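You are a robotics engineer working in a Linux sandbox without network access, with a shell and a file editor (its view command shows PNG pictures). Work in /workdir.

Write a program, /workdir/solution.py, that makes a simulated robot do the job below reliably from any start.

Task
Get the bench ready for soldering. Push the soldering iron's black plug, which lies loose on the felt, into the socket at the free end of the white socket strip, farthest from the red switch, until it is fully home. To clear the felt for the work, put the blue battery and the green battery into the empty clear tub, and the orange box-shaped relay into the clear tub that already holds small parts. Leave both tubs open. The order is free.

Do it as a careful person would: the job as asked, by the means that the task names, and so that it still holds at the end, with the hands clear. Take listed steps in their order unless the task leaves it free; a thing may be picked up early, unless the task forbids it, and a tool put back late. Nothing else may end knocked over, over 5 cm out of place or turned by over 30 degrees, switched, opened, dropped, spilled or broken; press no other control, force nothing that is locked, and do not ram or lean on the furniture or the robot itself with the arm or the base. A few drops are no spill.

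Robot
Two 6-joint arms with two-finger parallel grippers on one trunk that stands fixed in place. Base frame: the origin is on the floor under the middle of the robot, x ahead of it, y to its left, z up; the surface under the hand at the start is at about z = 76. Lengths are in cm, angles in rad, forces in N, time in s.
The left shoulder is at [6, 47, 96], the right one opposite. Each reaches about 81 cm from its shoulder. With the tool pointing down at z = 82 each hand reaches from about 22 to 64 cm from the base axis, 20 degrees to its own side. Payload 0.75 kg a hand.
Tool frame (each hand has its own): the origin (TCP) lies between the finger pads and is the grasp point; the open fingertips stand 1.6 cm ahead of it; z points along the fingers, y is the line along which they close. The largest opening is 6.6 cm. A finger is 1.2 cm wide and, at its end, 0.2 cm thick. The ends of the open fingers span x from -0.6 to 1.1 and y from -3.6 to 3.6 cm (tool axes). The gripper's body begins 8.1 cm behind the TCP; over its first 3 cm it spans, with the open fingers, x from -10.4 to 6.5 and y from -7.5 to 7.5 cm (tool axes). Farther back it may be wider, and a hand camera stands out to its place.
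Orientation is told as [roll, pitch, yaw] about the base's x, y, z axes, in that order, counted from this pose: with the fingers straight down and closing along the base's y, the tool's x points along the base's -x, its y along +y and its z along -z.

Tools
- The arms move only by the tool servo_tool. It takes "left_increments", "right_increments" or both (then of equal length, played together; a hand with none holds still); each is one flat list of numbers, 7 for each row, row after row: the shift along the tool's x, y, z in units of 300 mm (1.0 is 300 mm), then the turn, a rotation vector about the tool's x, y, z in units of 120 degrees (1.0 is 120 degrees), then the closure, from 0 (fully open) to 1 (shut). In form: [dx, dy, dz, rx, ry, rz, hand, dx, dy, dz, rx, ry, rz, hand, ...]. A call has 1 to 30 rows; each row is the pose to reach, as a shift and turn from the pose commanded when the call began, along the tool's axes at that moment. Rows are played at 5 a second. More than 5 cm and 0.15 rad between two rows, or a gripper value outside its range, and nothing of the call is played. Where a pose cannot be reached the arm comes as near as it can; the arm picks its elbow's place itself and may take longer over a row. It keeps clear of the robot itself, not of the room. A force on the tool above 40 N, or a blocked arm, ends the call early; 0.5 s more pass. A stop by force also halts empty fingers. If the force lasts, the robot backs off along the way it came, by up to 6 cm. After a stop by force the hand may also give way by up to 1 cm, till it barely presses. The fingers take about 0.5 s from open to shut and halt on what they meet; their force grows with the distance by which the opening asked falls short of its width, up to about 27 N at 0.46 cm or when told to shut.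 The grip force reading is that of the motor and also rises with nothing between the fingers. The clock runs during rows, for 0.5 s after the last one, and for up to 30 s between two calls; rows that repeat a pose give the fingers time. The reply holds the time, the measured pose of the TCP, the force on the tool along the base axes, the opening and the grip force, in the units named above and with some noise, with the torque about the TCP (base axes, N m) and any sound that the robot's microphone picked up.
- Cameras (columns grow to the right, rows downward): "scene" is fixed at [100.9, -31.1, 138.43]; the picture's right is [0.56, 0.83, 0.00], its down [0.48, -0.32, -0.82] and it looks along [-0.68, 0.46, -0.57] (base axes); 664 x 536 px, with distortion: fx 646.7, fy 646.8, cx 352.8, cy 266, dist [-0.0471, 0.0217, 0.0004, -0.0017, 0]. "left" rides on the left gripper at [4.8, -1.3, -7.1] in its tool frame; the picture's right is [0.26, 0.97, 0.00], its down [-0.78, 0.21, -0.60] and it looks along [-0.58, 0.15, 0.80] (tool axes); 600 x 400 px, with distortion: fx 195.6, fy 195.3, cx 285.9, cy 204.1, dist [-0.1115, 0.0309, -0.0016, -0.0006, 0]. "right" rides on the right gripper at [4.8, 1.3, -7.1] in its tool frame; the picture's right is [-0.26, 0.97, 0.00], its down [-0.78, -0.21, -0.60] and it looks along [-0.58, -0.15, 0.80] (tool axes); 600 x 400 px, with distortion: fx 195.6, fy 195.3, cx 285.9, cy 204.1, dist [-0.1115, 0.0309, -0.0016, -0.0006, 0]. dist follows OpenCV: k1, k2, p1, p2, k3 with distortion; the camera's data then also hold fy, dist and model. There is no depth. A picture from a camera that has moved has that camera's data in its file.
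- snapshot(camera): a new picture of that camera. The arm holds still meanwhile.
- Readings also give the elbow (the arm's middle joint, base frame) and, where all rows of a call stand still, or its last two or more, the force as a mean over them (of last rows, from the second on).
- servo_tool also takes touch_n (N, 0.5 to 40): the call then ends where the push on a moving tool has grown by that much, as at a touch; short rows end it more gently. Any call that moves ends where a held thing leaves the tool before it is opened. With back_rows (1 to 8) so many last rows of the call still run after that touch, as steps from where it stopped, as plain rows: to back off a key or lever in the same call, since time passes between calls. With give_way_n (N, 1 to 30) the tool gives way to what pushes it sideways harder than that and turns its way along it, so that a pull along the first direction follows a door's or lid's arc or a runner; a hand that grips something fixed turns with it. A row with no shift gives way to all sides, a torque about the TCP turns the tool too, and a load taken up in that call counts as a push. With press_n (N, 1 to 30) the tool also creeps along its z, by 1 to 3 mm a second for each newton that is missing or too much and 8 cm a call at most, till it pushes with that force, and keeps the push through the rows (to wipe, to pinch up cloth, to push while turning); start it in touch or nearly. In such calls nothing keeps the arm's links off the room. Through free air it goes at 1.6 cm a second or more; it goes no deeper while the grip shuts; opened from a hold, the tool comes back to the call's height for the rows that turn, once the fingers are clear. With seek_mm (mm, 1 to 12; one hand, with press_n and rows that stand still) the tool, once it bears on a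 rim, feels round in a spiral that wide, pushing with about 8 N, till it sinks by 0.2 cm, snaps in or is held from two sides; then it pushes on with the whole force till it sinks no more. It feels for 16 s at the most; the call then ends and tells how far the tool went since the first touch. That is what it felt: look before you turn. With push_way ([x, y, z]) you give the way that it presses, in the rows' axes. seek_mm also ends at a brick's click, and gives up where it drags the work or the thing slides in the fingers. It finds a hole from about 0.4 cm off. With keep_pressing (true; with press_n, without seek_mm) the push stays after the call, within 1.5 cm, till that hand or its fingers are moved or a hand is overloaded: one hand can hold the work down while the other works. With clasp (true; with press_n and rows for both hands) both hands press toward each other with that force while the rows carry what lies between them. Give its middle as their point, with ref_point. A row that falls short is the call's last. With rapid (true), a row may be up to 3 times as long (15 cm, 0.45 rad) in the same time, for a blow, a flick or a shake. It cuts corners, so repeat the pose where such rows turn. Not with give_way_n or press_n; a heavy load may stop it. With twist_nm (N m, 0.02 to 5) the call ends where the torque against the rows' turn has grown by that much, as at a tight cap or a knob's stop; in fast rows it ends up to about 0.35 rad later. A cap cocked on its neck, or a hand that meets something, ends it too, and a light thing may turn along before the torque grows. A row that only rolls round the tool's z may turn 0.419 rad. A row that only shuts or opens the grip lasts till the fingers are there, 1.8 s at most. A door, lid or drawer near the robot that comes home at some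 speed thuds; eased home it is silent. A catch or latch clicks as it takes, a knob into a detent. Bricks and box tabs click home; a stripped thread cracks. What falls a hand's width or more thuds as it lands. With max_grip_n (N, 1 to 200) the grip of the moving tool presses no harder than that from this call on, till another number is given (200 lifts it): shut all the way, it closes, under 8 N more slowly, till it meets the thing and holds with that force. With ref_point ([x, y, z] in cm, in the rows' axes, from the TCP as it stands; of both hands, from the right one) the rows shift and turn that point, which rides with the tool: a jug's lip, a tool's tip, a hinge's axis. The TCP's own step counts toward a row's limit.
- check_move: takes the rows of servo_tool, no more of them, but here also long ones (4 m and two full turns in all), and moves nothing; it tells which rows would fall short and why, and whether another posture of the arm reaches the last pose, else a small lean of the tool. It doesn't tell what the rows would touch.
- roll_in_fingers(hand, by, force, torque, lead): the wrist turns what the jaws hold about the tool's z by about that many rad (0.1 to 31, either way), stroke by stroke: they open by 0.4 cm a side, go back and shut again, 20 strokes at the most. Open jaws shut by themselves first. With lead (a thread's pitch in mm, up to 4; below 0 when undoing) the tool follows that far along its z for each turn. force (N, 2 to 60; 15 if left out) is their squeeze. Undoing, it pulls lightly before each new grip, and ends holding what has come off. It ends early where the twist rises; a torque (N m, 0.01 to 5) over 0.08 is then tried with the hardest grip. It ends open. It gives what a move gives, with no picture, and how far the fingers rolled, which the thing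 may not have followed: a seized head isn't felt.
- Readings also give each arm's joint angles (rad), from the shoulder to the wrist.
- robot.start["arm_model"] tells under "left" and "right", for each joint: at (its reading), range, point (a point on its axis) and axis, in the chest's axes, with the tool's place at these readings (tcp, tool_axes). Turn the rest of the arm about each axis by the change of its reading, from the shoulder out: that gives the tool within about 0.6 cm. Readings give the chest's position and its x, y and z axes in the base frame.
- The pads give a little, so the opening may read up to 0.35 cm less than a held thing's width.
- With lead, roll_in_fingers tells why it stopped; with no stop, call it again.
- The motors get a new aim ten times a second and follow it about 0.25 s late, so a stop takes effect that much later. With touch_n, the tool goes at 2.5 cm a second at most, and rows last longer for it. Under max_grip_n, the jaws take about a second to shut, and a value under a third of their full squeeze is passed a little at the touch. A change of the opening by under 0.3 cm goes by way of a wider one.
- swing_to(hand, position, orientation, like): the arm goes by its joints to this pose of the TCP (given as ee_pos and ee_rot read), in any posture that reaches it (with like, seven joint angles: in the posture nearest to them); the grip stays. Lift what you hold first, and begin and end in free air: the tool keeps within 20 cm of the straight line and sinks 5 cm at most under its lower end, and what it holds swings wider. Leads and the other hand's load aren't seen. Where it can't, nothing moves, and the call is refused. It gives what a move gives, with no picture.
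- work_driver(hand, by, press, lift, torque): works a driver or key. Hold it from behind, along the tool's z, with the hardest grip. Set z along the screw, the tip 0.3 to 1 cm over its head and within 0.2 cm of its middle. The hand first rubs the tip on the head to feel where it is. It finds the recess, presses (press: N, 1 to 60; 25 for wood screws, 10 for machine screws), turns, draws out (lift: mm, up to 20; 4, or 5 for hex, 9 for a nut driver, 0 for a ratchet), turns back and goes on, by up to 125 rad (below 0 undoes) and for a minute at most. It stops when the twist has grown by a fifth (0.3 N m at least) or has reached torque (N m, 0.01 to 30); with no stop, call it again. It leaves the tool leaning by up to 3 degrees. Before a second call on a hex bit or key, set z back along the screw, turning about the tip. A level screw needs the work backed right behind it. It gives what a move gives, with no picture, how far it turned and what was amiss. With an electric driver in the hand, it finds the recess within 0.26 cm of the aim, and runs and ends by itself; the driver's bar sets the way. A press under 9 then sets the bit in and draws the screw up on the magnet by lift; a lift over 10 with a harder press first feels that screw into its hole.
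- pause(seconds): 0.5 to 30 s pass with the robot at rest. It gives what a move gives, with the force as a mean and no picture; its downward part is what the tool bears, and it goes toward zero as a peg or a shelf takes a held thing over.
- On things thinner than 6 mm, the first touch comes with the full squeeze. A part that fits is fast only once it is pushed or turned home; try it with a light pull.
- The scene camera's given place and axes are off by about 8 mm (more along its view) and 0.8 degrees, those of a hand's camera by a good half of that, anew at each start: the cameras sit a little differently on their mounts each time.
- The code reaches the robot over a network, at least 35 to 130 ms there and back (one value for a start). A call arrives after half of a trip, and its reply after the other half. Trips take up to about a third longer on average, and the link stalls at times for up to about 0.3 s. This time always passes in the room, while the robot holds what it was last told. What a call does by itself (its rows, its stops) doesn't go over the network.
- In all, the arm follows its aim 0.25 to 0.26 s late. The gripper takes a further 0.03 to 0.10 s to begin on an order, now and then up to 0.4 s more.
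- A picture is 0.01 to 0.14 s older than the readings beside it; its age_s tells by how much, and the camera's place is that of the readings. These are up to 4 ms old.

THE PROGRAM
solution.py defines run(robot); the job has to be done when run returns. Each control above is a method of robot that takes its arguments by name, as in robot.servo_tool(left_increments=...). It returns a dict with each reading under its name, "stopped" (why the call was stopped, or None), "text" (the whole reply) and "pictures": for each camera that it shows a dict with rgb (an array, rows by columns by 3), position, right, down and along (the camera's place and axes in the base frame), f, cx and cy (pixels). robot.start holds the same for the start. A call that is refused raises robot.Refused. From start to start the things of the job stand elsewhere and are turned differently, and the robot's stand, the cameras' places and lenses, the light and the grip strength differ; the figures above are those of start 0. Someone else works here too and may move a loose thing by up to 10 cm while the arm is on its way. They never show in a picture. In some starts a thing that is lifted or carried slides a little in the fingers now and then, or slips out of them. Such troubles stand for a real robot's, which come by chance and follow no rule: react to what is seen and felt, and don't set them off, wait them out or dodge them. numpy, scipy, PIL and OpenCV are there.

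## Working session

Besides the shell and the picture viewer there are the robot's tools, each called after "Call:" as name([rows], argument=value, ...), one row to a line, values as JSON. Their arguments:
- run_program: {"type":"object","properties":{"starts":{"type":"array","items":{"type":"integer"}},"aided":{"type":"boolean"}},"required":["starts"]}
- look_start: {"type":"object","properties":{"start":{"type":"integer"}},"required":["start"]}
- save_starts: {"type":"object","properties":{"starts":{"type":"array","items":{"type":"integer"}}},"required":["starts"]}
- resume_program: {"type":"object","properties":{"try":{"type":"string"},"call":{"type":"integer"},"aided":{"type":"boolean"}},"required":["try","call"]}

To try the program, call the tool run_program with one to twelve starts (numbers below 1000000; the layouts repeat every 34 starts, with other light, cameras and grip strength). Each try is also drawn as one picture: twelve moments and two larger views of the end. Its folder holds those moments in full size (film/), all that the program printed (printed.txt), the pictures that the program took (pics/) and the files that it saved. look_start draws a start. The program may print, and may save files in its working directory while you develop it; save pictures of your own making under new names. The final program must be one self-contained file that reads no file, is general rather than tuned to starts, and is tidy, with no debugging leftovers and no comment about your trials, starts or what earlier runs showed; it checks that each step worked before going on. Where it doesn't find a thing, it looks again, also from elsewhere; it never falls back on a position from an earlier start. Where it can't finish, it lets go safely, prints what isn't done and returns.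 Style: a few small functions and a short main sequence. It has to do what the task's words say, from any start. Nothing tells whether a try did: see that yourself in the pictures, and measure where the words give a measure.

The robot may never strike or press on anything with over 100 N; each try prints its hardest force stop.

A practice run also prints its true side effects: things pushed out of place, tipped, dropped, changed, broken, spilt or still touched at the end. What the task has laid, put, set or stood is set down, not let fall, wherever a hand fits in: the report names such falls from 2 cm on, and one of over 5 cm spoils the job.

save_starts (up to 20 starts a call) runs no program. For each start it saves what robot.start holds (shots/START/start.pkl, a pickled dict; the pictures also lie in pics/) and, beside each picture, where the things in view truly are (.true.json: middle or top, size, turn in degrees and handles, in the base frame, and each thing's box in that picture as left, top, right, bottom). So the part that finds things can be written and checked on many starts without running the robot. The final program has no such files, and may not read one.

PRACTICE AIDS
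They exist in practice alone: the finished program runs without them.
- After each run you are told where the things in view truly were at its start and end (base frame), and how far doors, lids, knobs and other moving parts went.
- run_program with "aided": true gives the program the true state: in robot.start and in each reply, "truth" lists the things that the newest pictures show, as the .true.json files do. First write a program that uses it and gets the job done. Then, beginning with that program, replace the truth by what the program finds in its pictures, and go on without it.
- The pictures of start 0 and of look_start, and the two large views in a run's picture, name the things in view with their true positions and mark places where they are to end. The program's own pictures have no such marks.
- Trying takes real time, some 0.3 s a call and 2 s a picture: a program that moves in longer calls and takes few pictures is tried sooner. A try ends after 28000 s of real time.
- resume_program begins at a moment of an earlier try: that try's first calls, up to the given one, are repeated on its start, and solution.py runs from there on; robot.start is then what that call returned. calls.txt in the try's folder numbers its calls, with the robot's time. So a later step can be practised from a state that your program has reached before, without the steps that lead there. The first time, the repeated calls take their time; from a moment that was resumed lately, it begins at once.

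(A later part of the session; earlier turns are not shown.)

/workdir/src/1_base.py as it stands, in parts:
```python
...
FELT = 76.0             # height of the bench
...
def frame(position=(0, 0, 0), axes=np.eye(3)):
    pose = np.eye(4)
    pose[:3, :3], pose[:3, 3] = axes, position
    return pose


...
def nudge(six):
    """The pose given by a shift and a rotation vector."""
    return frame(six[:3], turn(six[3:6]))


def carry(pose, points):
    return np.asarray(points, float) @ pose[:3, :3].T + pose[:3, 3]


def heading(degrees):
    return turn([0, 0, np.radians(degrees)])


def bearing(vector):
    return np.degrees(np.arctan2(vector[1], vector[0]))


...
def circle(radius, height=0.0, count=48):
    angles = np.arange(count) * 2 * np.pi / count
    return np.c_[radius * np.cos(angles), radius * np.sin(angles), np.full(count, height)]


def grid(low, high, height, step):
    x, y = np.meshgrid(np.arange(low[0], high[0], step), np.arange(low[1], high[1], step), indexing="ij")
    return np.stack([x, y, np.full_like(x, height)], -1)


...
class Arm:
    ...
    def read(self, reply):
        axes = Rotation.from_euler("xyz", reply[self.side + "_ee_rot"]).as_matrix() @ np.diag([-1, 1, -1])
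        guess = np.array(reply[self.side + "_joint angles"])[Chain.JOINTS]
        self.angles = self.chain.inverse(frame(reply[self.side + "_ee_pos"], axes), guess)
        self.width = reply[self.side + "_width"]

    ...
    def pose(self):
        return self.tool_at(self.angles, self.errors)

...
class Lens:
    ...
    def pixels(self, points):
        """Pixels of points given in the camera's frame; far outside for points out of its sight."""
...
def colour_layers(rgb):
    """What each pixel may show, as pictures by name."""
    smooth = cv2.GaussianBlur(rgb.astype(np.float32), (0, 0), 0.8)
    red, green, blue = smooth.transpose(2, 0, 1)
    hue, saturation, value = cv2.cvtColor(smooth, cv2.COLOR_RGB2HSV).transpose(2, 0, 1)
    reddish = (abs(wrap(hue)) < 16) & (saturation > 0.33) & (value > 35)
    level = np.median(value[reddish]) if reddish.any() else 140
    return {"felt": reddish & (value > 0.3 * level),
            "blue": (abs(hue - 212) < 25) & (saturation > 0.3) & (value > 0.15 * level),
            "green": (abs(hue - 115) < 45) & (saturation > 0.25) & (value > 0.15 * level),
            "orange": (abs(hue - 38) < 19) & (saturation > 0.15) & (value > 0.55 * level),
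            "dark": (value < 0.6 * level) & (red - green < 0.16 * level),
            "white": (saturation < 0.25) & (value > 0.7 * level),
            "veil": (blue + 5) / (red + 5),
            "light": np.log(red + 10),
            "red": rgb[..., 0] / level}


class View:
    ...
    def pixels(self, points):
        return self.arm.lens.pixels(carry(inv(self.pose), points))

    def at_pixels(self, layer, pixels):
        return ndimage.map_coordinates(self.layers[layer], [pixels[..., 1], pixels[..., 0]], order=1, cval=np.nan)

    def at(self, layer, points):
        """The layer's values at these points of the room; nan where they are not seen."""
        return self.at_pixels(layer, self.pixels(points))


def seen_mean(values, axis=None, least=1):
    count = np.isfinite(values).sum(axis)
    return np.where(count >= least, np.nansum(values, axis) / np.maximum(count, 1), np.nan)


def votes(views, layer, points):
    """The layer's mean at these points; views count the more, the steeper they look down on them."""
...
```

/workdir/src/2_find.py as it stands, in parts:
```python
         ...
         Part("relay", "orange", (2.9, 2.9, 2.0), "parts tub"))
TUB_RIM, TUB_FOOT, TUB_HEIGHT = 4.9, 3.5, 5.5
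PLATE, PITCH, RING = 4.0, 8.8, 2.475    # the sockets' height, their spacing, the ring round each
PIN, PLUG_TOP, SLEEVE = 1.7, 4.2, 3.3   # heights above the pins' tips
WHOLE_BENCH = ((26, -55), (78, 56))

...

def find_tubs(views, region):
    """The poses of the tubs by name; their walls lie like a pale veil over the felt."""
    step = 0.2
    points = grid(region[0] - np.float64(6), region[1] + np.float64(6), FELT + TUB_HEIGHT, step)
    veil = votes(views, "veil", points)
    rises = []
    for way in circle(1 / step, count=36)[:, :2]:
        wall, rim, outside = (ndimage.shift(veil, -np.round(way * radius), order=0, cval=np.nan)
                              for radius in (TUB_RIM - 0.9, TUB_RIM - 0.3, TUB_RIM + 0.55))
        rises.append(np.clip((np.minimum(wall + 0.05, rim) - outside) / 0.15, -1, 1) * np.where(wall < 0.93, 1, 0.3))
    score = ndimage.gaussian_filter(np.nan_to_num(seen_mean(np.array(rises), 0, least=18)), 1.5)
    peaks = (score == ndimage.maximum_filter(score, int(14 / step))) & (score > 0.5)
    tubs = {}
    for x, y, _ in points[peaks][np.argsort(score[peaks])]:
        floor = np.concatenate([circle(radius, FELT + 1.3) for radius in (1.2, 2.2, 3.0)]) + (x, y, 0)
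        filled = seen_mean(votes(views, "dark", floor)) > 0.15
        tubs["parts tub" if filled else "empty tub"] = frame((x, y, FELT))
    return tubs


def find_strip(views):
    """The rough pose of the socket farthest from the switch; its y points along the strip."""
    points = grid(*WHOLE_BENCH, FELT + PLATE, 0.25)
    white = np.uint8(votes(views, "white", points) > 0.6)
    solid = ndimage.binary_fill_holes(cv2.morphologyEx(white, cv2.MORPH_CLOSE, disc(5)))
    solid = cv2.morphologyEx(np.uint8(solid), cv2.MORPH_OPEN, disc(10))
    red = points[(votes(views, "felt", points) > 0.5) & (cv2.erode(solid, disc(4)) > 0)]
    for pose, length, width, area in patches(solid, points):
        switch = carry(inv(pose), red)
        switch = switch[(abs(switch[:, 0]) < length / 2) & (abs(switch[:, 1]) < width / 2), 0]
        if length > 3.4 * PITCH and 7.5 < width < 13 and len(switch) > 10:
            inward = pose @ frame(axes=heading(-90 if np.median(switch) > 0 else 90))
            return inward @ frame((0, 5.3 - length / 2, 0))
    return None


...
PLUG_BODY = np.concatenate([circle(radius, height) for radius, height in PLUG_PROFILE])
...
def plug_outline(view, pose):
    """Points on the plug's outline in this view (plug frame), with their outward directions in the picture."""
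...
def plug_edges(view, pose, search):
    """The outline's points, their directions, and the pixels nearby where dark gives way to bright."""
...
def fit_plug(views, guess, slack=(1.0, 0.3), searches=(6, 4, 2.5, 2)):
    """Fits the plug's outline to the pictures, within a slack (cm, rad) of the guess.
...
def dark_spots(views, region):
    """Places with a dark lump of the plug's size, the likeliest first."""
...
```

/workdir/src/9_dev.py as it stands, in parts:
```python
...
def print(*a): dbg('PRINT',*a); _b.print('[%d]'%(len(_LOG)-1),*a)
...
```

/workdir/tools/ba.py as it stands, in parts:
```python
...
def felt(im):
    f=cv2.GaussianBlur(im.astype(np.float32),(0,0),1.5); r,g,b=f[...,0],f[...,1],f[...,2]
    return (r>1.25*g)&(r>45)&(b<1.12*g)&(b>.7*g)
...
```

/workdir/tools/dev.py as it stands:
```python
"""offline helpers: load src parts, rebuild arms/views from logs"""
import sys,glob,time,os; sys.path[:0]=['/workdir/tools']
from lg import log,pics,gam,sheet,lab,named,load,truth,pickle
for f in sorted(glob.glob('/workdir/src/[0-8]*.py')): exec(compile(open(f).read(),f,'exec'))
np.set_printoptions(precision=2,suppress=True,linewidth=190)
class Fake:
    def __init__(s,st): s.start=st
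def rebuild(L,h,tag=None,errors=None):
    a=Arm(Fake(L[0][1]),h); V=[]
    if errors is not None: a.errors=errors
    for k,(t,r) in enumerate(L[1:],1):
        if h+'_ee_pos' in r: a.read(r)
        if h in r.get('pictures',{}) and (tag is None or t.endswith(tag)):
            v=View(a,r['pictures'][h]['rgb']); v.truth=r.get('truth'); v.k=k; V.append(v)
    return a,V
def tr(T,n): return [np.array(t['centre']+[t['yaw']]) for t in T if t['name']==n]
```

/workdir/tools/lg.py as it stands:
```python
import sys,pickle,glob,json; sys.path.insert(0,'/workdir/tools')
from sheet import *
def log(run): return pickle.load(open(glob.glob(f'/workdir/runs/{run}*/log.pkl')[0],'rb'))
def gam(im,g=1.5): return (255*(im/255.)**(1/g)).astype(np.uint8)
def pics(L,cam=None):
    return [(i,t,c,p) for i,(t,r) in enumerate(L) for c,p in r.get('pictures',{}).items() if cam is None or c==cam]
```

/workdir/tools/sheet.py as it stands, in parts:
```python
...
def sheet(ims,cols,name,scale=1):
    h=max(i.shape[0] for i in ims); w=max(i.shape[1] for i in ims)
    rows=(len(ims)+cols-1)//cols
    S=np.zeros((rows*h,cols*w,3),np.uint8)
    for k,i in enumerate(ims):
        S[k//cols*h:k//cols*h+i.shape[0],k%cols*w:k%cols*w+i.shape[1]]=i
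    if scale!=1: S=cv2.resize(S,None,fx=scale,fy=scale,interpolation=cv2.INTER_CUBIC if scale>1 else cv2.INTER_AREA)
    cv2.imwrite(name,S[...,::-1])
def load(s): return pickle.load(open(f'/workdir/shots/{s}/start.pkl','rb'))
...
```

View /workdir/view/a.png

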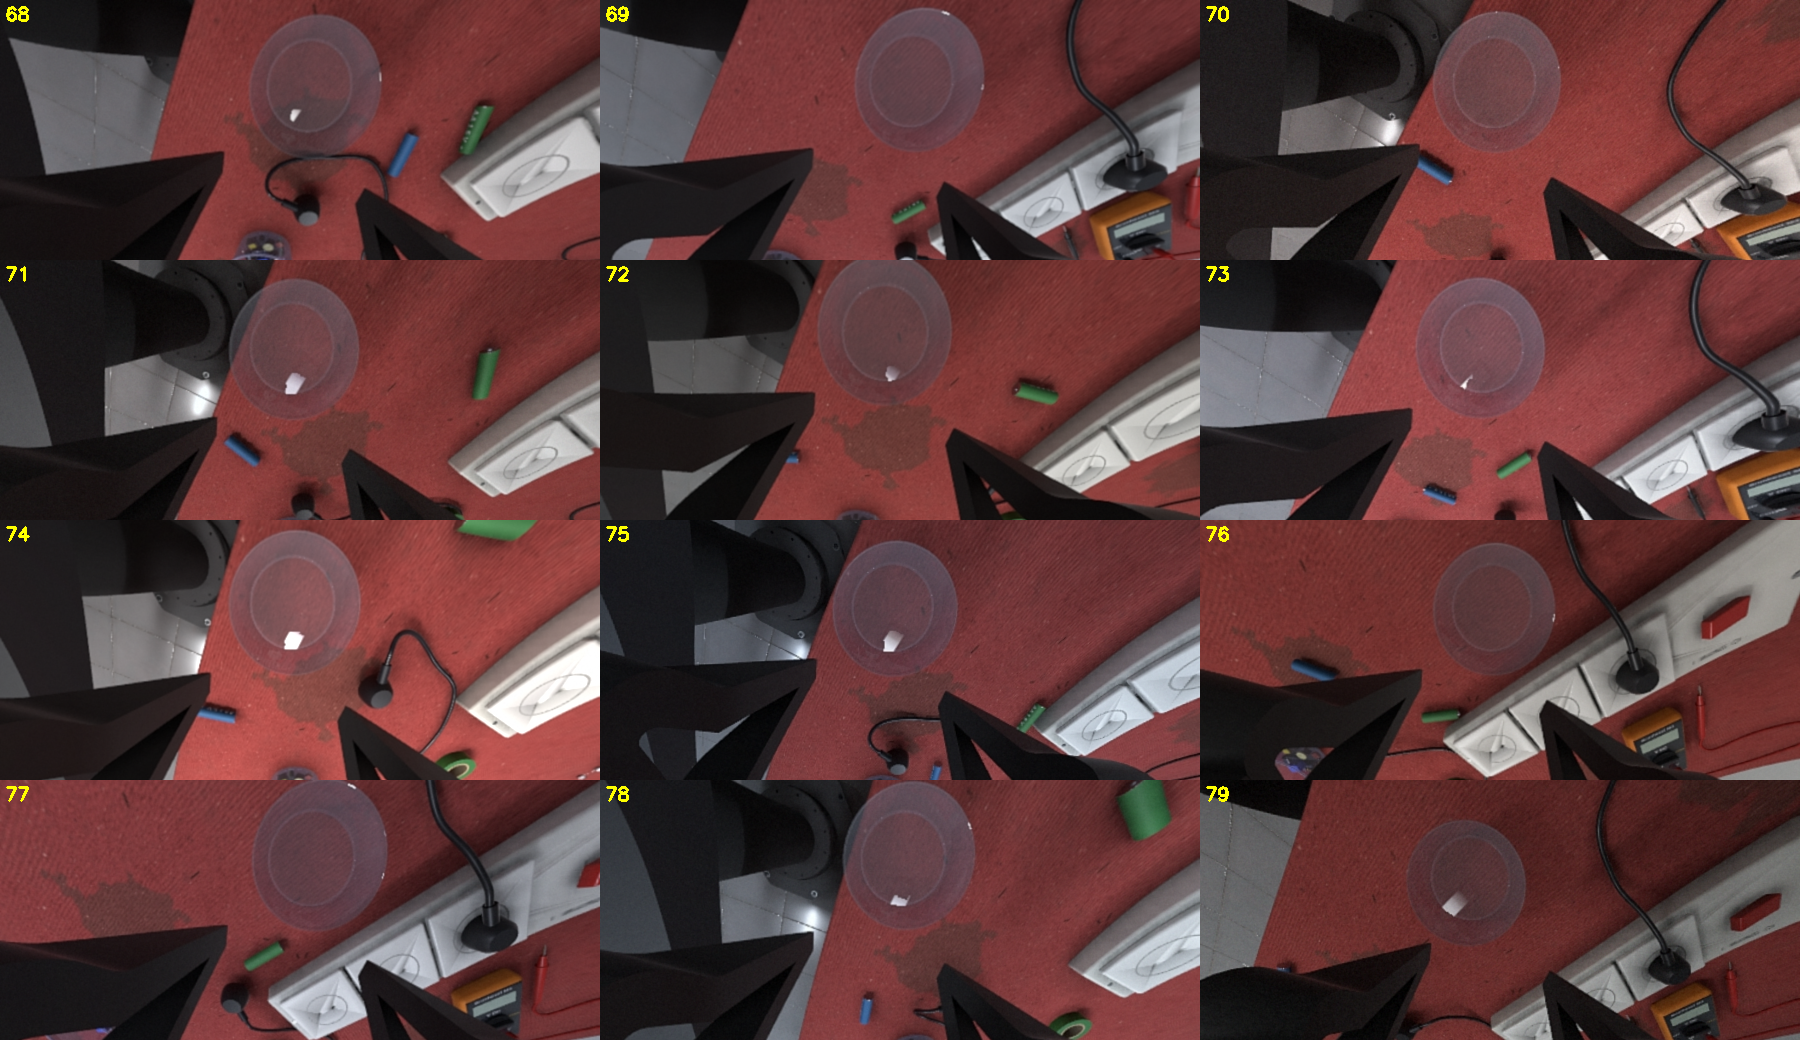

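```bash
cd /workdir && cat >> tools/dev.py <<'E'
def last_truth(L,k=None):
    T={}
    for t,r in L[:k]:
        for x in r.get('truth',[]):
            key=x['name']
            if key=='penlight battery':
                key+=str(min(range(2),key=lambda i: norm(np.subtract(T[key+str(i)]['centre'],x['centre'])) if key+str(i) in T else 2.5))
            if key=='socket' and key in T and T[key]['centre'][1]<x['centre'][1]: continue
            T[key]=x
    return T
def dataset(starts,run='012'):
    for s in starts:
        L=log('%s_start%d'%(run,s)); D={'s':s,'L':L}
        for h in ('left','right'):
            a,V=rebuild(L,h,None,L[0][1]['errors_'+h]); D[h]=a
            for tag in ('survey','locate','look_at_socket'): D[h,tag]=[v for v in V if L[v.k][0].endswith(tag)]
        yield D
E
cat > /tmp/a.py <<'E'
exec(open('/workdir/tools/dev.py').read())
ims=[]
for D in dataset(range(68,80)):
    row=[]
    for h,tag,sl,n in (('left','survey',slice(0,11),'lidded spare tub'),('left','locate',slice(4,6),'lidded spare tub'),('left','survey',slice(0,11),'clear parts tub'),('right','survey',slice(0,11),'clear parts tub'),('right','locate',slice(2,4),'clear parts tub')):
        V=D[h,tag][sl]; c=np.array(last_truth(D['L'],V[-1].k+1)[n]['centre'])
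        pts=grid(c[:2]-8.5,c[:2]+8.5,FELT+TUB_HEIGHT,0.1)[:168,:168]
        for v in V:
            f=np.nanmedian(v.layers['veil'][v.layers['felt']>0]); v.layers['v2']=(v.layers['veil']-f)/(1-f)
        row.append(cv2.applyColorMap(np.uint8(np.clip(np.nan_to_num(votes(V,'v2',pts),nan=-1)*200+30,0,255)),cv2.COLORMAP_TURBO)[::-1,::-1,::-1])
    ims+=row
sheet(ims,10,'/workdir/view/a.png',1.0)
E
python /tmp/a.py
```

```text
(no output)
```

View /workdir/view/a.png

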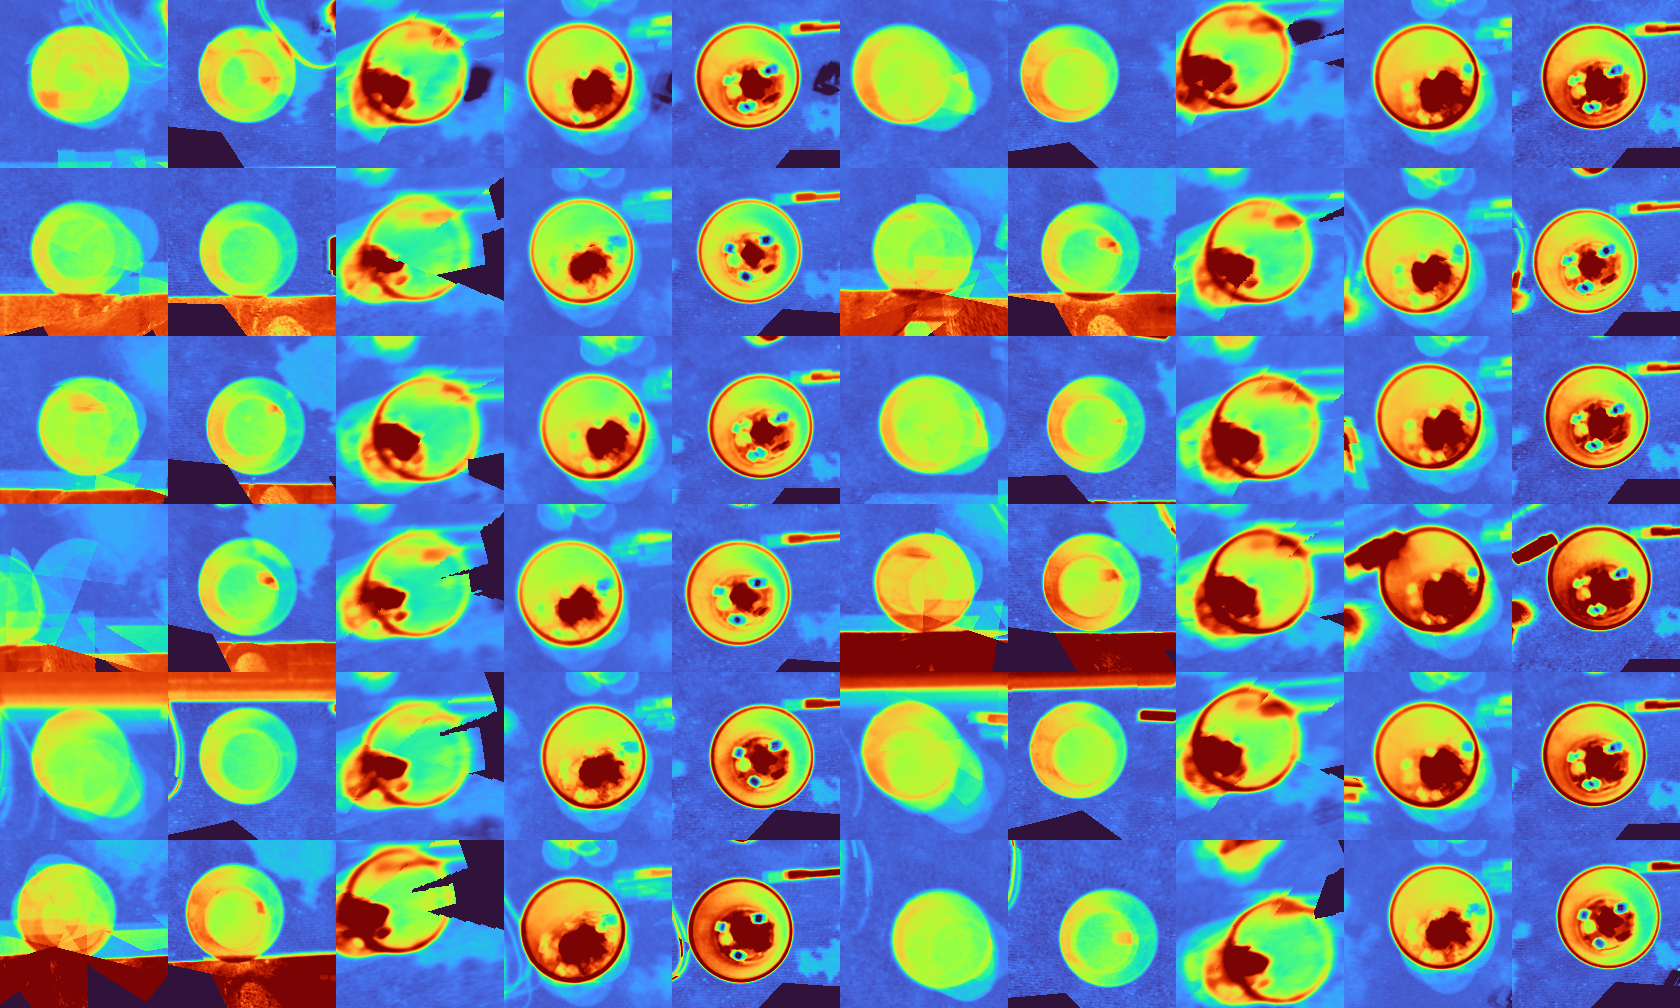

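```bash
cd /workdir && cat > /tmp/a.py <<'E'
exec(open('/workdir/tools/dev.py').read())
def tub_score(views,region,radius,height):
    step = 0.2
    points = grid(region[0] - np.float64(6), region[1] + np.float64(6), FELT + height, step)
    veil, clear = votes(views, "veil", points), votes(views, "clear", points)
    rises = []
    for way in circle(1 / step, count=36)[:, :2]:
        wall, rim, outside = (ndimage.shift(layer, -np.round(way * (radius + out)), order=0, cval=np.nan)
                              for layer, out in ((clear, -1.0), (veil, -0.3), (veil, 0.4)))
        rises.append(np.clip((rim - outside) / 0.15, -1, 1) * wall)
    return points, ndimage.gaussian_filter(np.nan_to_num(seen_mean(np.array(rises), 0, least=20)), 1)
for D in dataset(range(68,80)):
    out=[]
    for h,tag,sl,n in (('left','survey',slice(0,11),'lidded spare tub'),('left','locate',slice(4,6),'lidded spare tub'),('left','survey',slice(0,11),'clear parts tub'),('right','survey',slice(0,11),'clear parts tub'),('right','locate',slice(2,4),'clear parts tub')):
        V=D[h,tag][sl]; T=last_truth(D['L'],V[-1].k+1); c=np.array(T[n]['centre'])
        for v in V:
            sm=cv2.GaussianBlur(v.rgb.astype(np.float32),(0,0),.8)
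            v.layers['clear']=np.where(np.isnan(v.layers['veil']),np.nan,(sm[...,1]<0.82*sm[...,0])).astype(np.float32)
        P,S=tub_score(V,WHOLE_BENCH,*((4.9,5.3) if 'spare' in n else (5.2,5.6)))
        near=norm(P[...,:2]-c[:2],axis=-1)<3
        oth=np.array(T['clear parts tub' if 'spare' in n else 'lidded spare tub']['centre'])
        nearo=norm(P[...,:2]-oth[:2],axis=-1)<5
        far=(norm(P[...,:2]-c[:2],axis=-1)>5)&~nearo
        p=P[near][S[near].argmax()]; f=P[far][S[far].argmax()]
        floor = np.concatenate([circle(radius, FELT + 1.3) for radius in (1.2, 2.2, 3.0)]) + (*p[:2], 0)
        out.append('%.2f o%.2f f%.2f(%2.0f,%3.0f) d%.2f'%(S[near].max(),S[nearo].max(),S[far].max(),*f[:2],seen_mean(votes(V,'dark',floor))))
    print(D['s'],' | '.join(out))
E
time python /tmp/a.py
```

```text
68 0.85 o0.32 f0.21(48, -6) d0.00 | 0.83 o0.41 f0.17(46, -2) d0.00 | 0.66 o0.69 f0.24(50, 40) d0.41 | 0.73 o0.69 f0.46(77,-54) d0.45 | 0.90 o0.00 f0.21(72,-17) d0.54
69 0.85 o0.31 f0.18(62, -5) d0.00 | 0.92 o0.00 f0.36(49, 41) d0.00 | 0.42 o0.70 f0.19(59, 17) d0.35 | 0.69 o0.51 f0.42(77,-54) d0.42 | 0.82 o0.00 f0.22(43,  3) d0.50
70 0.58 o0.30 f0.22(49, 37) d0.00 | 0.66 o0.00 f0.38(47, 35) d0.00 | 0.68 o0.50 f0.21(49,-11) d0.40 | 0.80 o0.46 f0.54(76,-57) d0.48 | 0.91 o0.00 f0.28(76,-23) d0.46
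71 0.68 o0.32 f0.26(46, -5) d0.00 | 0.73 o0.27 f0.42(46, 36) d0.00 | 0.66 o0.53 f0.27(46, -5) d0.40 | 0.76 o0.48 f0.35(76,-54) d0.53 | 0.90 o0.00 f0.24(72,-23) d0.59
72 0.88 o0.30 f0.23(46, -7) d0.00 | 0.85 o0.30 f0.41(47, 36) d0.00 | 0.59 o0.74 f0.24(68,-31) d0.36 | 0.70 o0.67 f0.35(72,-53) d0.45 | 0.87 o0.00 f0.20(59,  6) d0.46
73 0.83 o0.33 f0.22(46, -6) d0.00 | 0.88 o0.00 f0.39(48, 38) d0.00 | 0.62 o0.75 f0.24(49, 39) d0.37 | 0.72 o0.65 f0.42(75,-55) d0.46 | 0.89 o0.00 f0.18(54,  6) d0.50
74 0.10 o0.26 f0.58(34, 16) d0.00 | 0.83 o0.42 f0.32(47,-11) d0.00 | 0.63 o0.07 f0.50(34, 16) d0.42 | 0.75 o0.67 f0.41(77,-57) d0.48 | 0.90 o0.00 f0.27(76,-21) d0.50
75 0.73 o0.31 f0.23(70,-31) d0.00 | 0.71 o0.16 f0.39(47, 37) d0.00 | 0.61 o0.53 f0.26(70,-30) d0.31 | 0.51 o0.64 f0.45(77,-56) d0.42 | 0.76 o0.00 f0.26(50, -2) d0.51
76 0.67 o0.31 f0.22(43,  2) d0.00 | 0.87 o0.00 f0.29(51, 35) d0.00 | 0.68 o0.57 f0.21(43,  2) d0.42 | 0.75 o0.00 f0.57(74,-60) d0.46 | 0.92 o0.00 f0.28(76,-24) d0.44
77 0.79 o0.31 f0.24(49, -6) d0.00 | 0.90 o0.00 f0.29(51, 40) d0.00 | 0.63 o0.67 f0.21(50, 41) d0.35 | 0.71 o0.00 f0.36(80,-55) d0.45 | 0.87 o0.00 f0.23(58,  9) d0.53
78 0.67 o0.25 f0.21(49, -8) d0.00 | 0.76 o0.18 f0.18(43,  3) d0.00 | 0.61 o0.57 f0.20(47, -8) d0.37 | 0.69 o0.51 f0.21(71,-40) d0.49 | 0.91 o0.00 f0.29(76,-22) d0.53
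79 0.87 o0.27 f0.22(44,-12) d0.00 | 0.90 o0.00 f0.34(48, 33) d0.00 | 0.21 o0.77 f0.22(41, 16) d0.30 | 0.77 o0.33 f0.34(46, 15) d0.54 | 0.90 o0.00 f0.22(75,-26) d0.51
real	0m46.175s
user	0m45.286s
sys	0m1.056s
```

```bash
cd /workdir && python - <<'E'
import re
p='/workdir/src/2_find.py'; s=open(p).read()
a=s.index('def find_tubs'); b=s.index('def find_strip')
s=s[:a]+'''def find_tub(name, views, region):
    """The pose of the named tub, whose wall lies like a pale veil over the felt."""
    (radius, filled), step = TUBS[name], 0.2
    points = grid(region[0] - np.float64(6), region[1] + np.float64(6), FELT + TUB_HEIGHT, step)
    veil, clear = votes(views, "veil", points), votes(views, "clear", points)
    rises = []
    for way in circle(1 / step, count=36)[:, :2]:
        wall, rim, outside = (ndimage.shift(layer, -np.round(way * (radius + out)), order=0, cval=np.nan)
                              for layer, out in ((clear, -1.0), (veil, -0.3), (veil, 0.4)))
        rises.append(np.clip((rim - outside) / 0.15, -1, 1) * wall)
    score = ndimage.gaussian_filter(np.nan_to_num(seen_mean(np.array(rises), 0, least=20)), 1)
    inner = ((points[..., :2] > region[0]) & (points[..., :2] < region[1])).all(-1)
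    peaks = (score == ndimage.maximum_filter(score, int(8 / step))) & (score > 0.45) & inner
    for x, y, _ in points[peaks][np.argsort(-score[peaks])]:
        floor = np.concatenate([circle(radius, FELT + 1.3) for radius in (1.2, 2.2, 3.0)]) + (x, y, 0)
        if (seen_mean(votes(views, "black", floor)) > 0.15) == filled:
            return frame((x, y, FELT))
    return None


'''+s[b:]
s=s.replace('TUB_RIM, TUB_FOOT, TUB_HEIGHT = 4.9, 3.5, 5.5','TUBS = {"empty tub": (4.9, False), "parts tub": (5.2, True)}    # the radius of the rim; has it black parts in it?\nTUB_RIM, TUB_FOOT, TUB_HEIGHT = 4.9, 3.5, 5.45')
s=s.replace('WHOLE_BENCH = ((26, -55), (78, 56))','WHOLE_BENCH = ((26, -55), (72, 56))')
open(p,'w').write(s)
p='/workdir/src/1_base.py'; s=open(p).read()
s=s.replace('''            "veil": (blue + 5) / (red + 5),
''','''            "veil": (blue + 5) / (red + 5),
            "clear": green < 0.82 * red,
''')
s=s.replace('''            "dark": (value < 0.6 * level) & (red - green < 0.16 * level),
''','''            "dark": (value < 0.6 * level) & (red - green < 0.16 * level),
            "black": (value < 0.6 * level) & (red - green < 0.16 * level) & (np.maximum(green, blue) - red < 0.12 * level),
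''')
open(p,'w').write(s)
E
cat > /tmp/a.py <<'E'
exec(open('/workdir/tools/dev.py').read())
def true_plug(t):
    R=heading(t['yaw']-90); return frame(np.r_[np.array(t['centre'][:2])-0.8*R[:2,0],FELT],R)
def crop(v,pose,half=45,z=4,draw=True):
    c=v.pixels(carry(pose,(0.5,0,2.3))); M=np.array([[z,0,-z*(c[0]-half)+(z-1)/2*0],[0,z,-z*(c[1]-half)]],float)
    im=cv2.warpAffine(gam(v.rgb,1.8),M,(2*half*z,2*half*z),flags=cv2.INTER_CUBIC)
    if draw:
        P,N=plug_outline(v,pose)
        for p in v.pixels(carry(pose,P)): cv2.circle(im,tuple(np.round(M@[*p,1]).astype(int).tolist()),1,(0,255,255),-1)
    return im
ims=[]
for D in dataset(range(68,80)):
    V=D['left','locate'][6:8]; T=last_truth(D['L'],V[-1].k+1); t=T['soldering iron plug']
    p,sh=fit_plug(V,true_plug(t)); p,sh=fit_plug(V,p)
    print(D['s'],t['centre'],t['yaw'],t.get('tilt'),t.get('size'),'fit',carry(p,(.8,0,2.1)),round(bearing(p[:3,0])+90),np.degrees(np.arccos(p[2,2])).round(1),round(sh,2))
    ims+=[crop(v,p,36,4) for v in V]
sheet(ims,6,'/workdir/view/a.png',1.0)
E
time python /tmp/a.py
```

```text
68 [47.5, 0.8, 78.2] -87.0 4 [3.6, 5.2, 4.2] fit [48.45  1.12 77.99] -88 7.2 0.8
69 [60.4, 9.8, 78.1] 125.0 2 [3.6, 5.2, 4.2] fit [60.35 10.72 77.73] 111 5.6 0.08
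70 [51.7, 0.8, 78.1] 35.0 0 [3.6, 5.2, 4.2] fit [51.77  1.01 77.84] 36 2.4 0.81
71 [45.9, -2.4, 78.1] 77.0 1 [3.6, 5.2, 4.2] fit [45.8  -2.41 77.95] 79 4.8 0.8
72 [57.8, 10.9, 78.1] 18.0 0 [3.6, 5.2, 4.2] fit [57.09 10.06 77.82] 18 1.4 0.72
73 [57.8, 7.0, 78.1] 124.0 1 [3.6, 5.2, 4.2] fit [57.12  6.07 78.  ] 123 3.6 0.88
74 [47.4, 5.5, 78.1] -153.0 1 [3.6, 5.2, 4.2] fit [47.41  5.73 77.73] 211 9.5 0.81
75 [44.9, -0.9, 78.1] -102.0 1 [3.6, 5.2, 4.2] fit [45.42 -1.07 77.88] 256 2.5 0.82
76 [54.2, -3.0, 78.1] 140.0 1 [3.6, 5.2, 4.2] fit [54.07 -2.76 77.97] 141 2.1 0.8
77 [58.3, 10.0, 78.1] 71.0 0 [3.6, 5.2, 4.2] fit [59.12 11.34 77.91] 69 8.5 0.79
78 [47.6, -2.1, 78.1] -53.0 0 [3.6, 5.2, 4.2] fit [47.03 -1.89 79.95] -39 51.5 0.2
79 [51.7, -1.0, 78.1] 167.0 1 [3.6, 5.2, 4.2] fit [50.42 -1.21 78.56] 153 37.7 0.24
real	0m14.475s
user	0m14.097s
sys	0m0.521s
```

View /workdir/view/a.png

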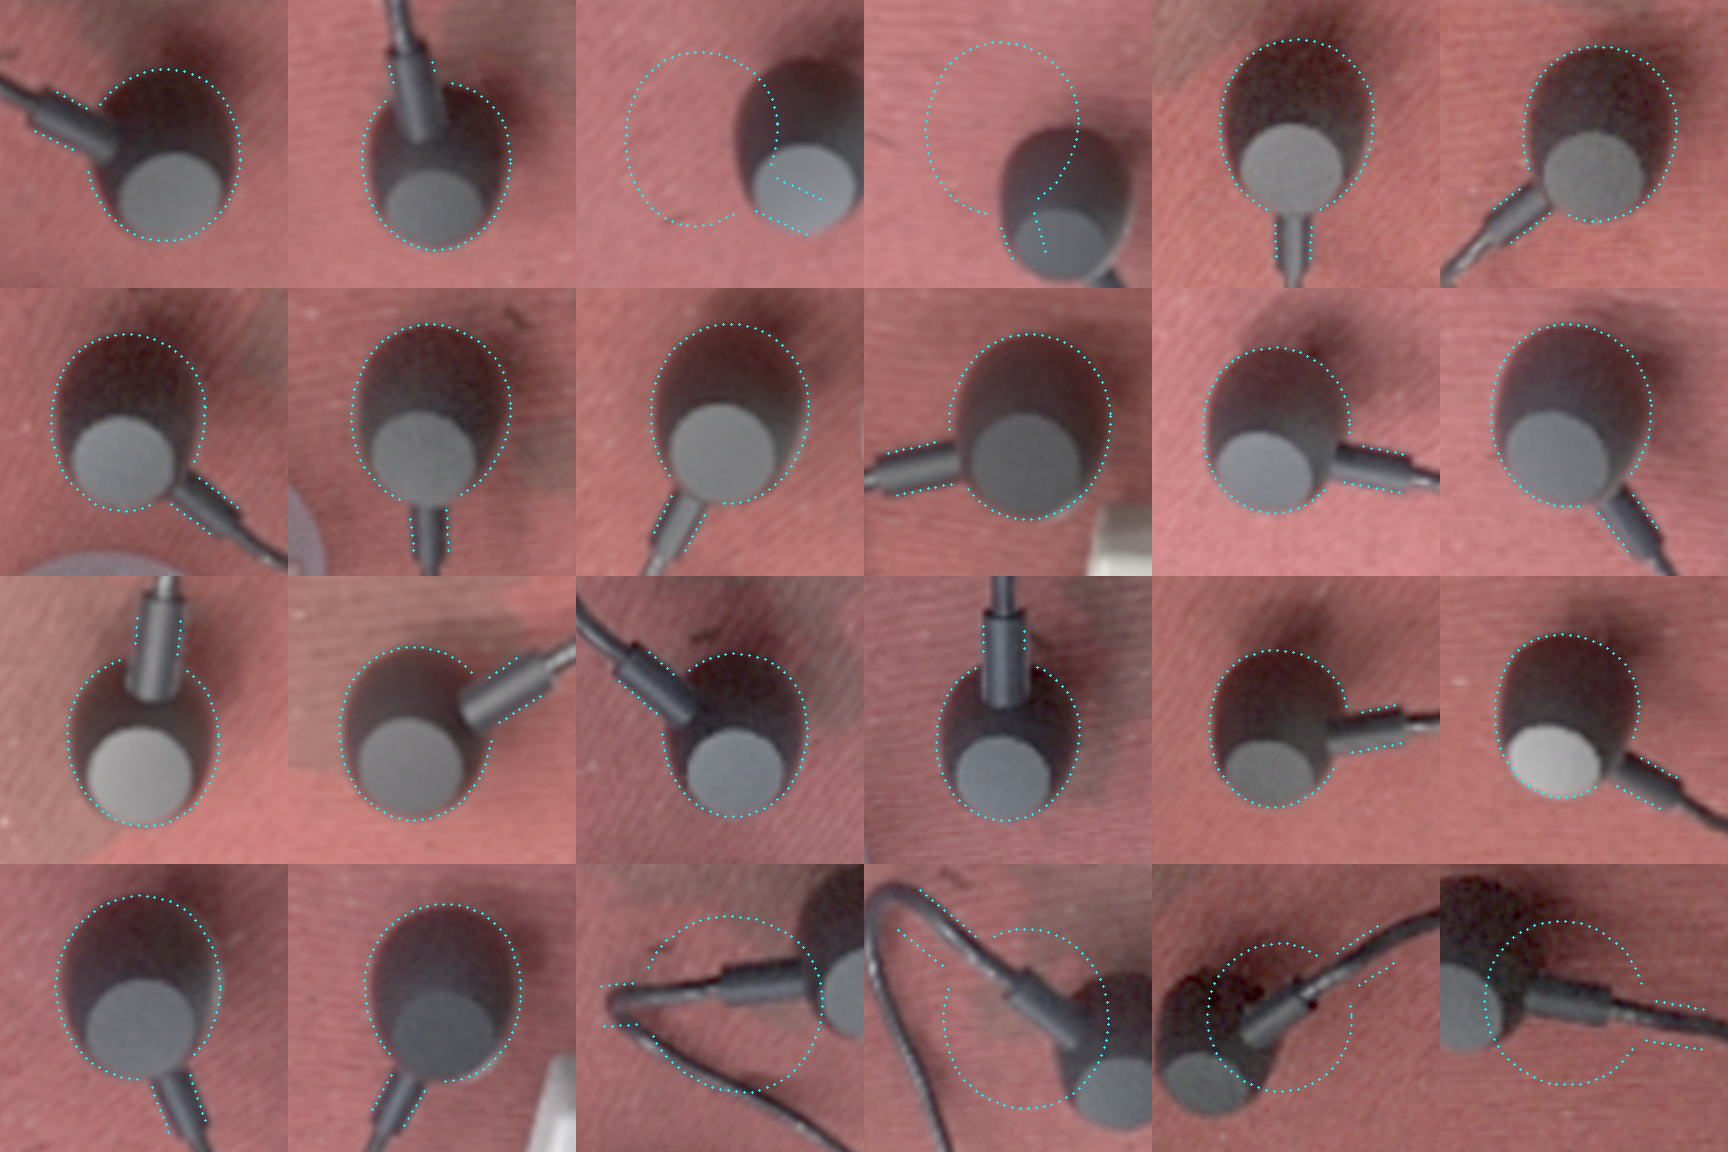

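```bash
cd /workdir && cat > /tmp/shape.py <<'E'
exec(open('/workdir/tools/dev.py').read())
from scipy.optimize import least_squares
S=[]
for D in dataset(range(68,80)):
    V=D['left','locate'][6:8]; T=last_truth(D['L'],V[-1].k+1); t=T['soldering iron plug']
    R=heading(t['yaw']-90)
    spot=dark_spots(V,(np.array(t['centre'][:2])-5,np.array(t['centre'][:2])+5))[0]
    g=frame((*spot,FELT),R)
    allv=D['left','locate']+D['left','survey']+D['left','look_at_socket']
    V=[v for v in allv if norm(v.pose[:3,3]-g[:3,3])<31 and np.isfinite(v.at('dark',carry(g,PLUG_BODY))).mean()>0.7]
    p,sh=fit_plug(V,g,(1,0.03)); p,sh=fit_plug(V,p,(1,0.03))
    print(D['s'],len(V),t.get('tilt'),p[:3,3],round(sh,2))
    for v in V:
        v.arm=type('A',(),{})(); 
    for v in V: v.arm=D['left']; v.layers={k:v.layers[k] for k in ('red','dark','light')}; v.truth=None
    D['left'].robot=None
    S.append((D['s'],V,p,t))
import pickle; pickle.dump(S,open('/tmp/S.pkl','wb'))
E
time python /tmp/shape.py
```

```text
68 10 4 [49.13  1.08 75.78] 0.71
69 15 2 [61.37 12.4  75.81] 0.69
70 9 0 [51.27  1.73 75.86] 0.71
71 9 1 [44.99 -2.01 75.86] 0.7
72 9 0 [56.7  10.84 75.89] 0.66
73 13 1 [56.55  5.82 75.9 ] 0.75
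74 12 1 [47.7   5.07 75.88] 0.68
75 10 1 [46.14 -1.32 75.86] 0.8
76 6 1 [53.61 -3.42 75.88] 0.75
77 14 0 [58.39 11.79 75.82] 0.65
78 9 0 [49.73  0.38 76.01] 0.61
79 7 1 [49.16 -3.97 75.94] 0.81
real	0m19.969s
user	0m18.718s
sys	0m1.368s
```

```bash
cd /workdir && cat > /tmp/shape2.py <<'E'
exec(open('/workdir/tools/dev.py').read())
from scipy.optimize import least_squares
import pickle
S=pickle.load(open('/tmp/S.pkl','rb'))
FR=np.array([0,0.15,0.35,0.6,0.8,1])
def build(q):
    h0,h1=q[:2]; prof=[(r,h0+f*(h1-h0)) for r,f in zip(q[2:8],FR)]
    body=np.concatenate([circle(r,h) for r,h in prof])
    sl=np.concatenate([circle(q[8],al,16)[:,::-1] for al in (1.4,3.3)])+(0,0,q[9])
    return body,sl
q=np.array([1.6,4.1,1.75,1.8,1.78,1.65,1.45,1.15,0.42,3.1])
poses=[frame(np.r_[carry(p,(0,0,2.8))[:2],FELT],heading(bearing(p[:3,0]))) for s,V,p,t in S]
x=np.zeros((len(S),6))
def top_edges(v,pose,q,search):
    ring=circle(q[7],q[1],36); px=v.pixels(carry(pose,ring)); tg=np.roll(px,-1,0)-np.roll(px,1,0); n=np.c_[tg[:,1],-tg[:,0]]/norm(tg,axis=1)[:,None]
    n*=np.sign(((px-px.mean(0))*n).sum(1))[:,None]
    cam=carry(inv(pose),v.pose[:3,3]); nrm=np.c_[ring[:,:2]/q[7],np.full(36,0.9)]
    vis=((cam-ring)*nrm).sum(1)/norm(cam-ring,axis=1)>0.35
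    off=np.arange(-search-2,search+2.1,.25); val=v.at_pixels('green',px[:,None]+off[:,None]*n[:,None])
    g=-ndimage.gaussian_filter1d(np.nan_to_num(val),3,order=1)[:,8:-8]*4
    ok=vis&np.isfinite(val).all(1)&(g.max(1)>0.06)
    st=g.argmax(1)[:,None]; w=np.maximum(g-.6*g.max(1,keepdims=True),0)*(abs(np.arange(g.shape[1])-st)<7)
    e=px+n*(w@off[8:-8]/(w.sum(1)+1e-9))[:,None]
    return ring[ok]/(q[7],q[7],q[1]),n[ok],e[ok]
for s,V,p,t in S:
    for v in V: v.layers['green']=np.where(np.isnan(v.layers['red']),np.nan,np.log(v.rgb[...,1]+10.)).astype(np.float32)
for it in range(5):
    PLUG_BODY,PLUG_SLEEVE=build(q); obs=[]
    for k,(s,V,p,t) in enumerate(S):
        P=poses[k]@nudge(x[k])
        for v in V:
            pts,n,e=plug_edges(v,P,3 if it<2 else 2); ok=np.isfinite(e[:,0]); pts,n,e=pts[ok],n[ok],e[ok]
            obs.append((k,v,pts[:,0]>1.85,n,e,top_edges(v,P,q,3 if it<2 else 2)))
    def res(z,split=False):
        q=z[:10]; x=z[10:].reshape(-1,6); body,sl=build(q); out=[];o2=[]
        for k,v,iss,n,e,(tp,tn,te) in obs:
            P=poses[k]@nudge(x[k]); b=v.pixels(carry(P,body)); c=v.pixels(carry(P,sl))
            out.append(np.where(iss,(n@c.T).max(1),(n@b.T).max(1))-(n*e).sum(1))
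            o2.append(((v.pixels(carry(P,tp*(q[7],q[7],q[1])))-te)*tn).sum(1))
        if split: return np.concatenate(out),np.concatenate(o2)
        return np.concatenate(out+o2+[(x/(2,2,0.08,0.012,0.02,1)).ravel()*1.5,np.diff(q[2:8],2)*3])
    r=least_squares(res,np.r_[q,x.ravel()],loss='cauchy',f_scale=0.6,max_nfev=6)
    q=r.x[:10]; x=r.x[10:].reshape(-1,6); a,b=res(r.x,True)
    print(q,np.median(abs(a)),np.median(abs(b)),len(a),len(b))
for k,(s,V,p,t) in enumerate(S): print(s,t['tilt'],x[k,2].round(2),np.degrees(x[k,3:5]))
pickle.dump((q,[poses[k]@nudge(x[k]) for k in range(len(S))]),open('/tmp/q.pkl','wb'))
E
time python /tmp/shape2.py
```

```text
[1.59 4.14 1.72 1.73 1.63 1.57 1.44 1.1  0.44 3.12] 0.2627876454676539 0.21897245343994348 6737 2628
[1.61 4.14 1.73 1.74 1.64 1.59 1.45 1.1  0.47 3.12] 0.22917573396167157 0.20684127019184984 6712 2633
[1.61 4.14 1.73 1.74 1.66 1.57 1.45 1.1  0.47 3.11] 0.22870551672264128 0.207579888638575 6679 2602
[1.61 4.15 1.73 1.74 1.68 1.58 1.45 1.1  0.47 3.11] 0.22606739053264846 0.20866437461846737 6667 2598
[1.61 4.15 1.73 1.74 1.68 1.58 1.46 1.1  0.47 3.12] 0.22750615138673425 0.20555608875739753 6662 2597
68 4 -0.07 [ 0.69 -3.73]
69 2 -0.06 [-0.44 -1.02]
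70 0 -0.02 [-0.41  0.25]
71 1 0.01 [-0.73  1.53]
72 0 0.02 [-0.18 -0.36]
73 1 0.02 [-0.01 -0.67]
74 1 0.01 [ 0.21 -0.7 ]
75 1 -0.01 [ 0.18 -0.9 ]
76 1 -0.01 [ 0.01 -0.08]
77 0 -0.06 [-0.38 -0.19]
78 0 0.11 [ 0.12 -0.36]
79 1 0.04 [ 0.16 -0.37]
real	0m52.398s
user	0m55.422s
sys	0m0.490s
```

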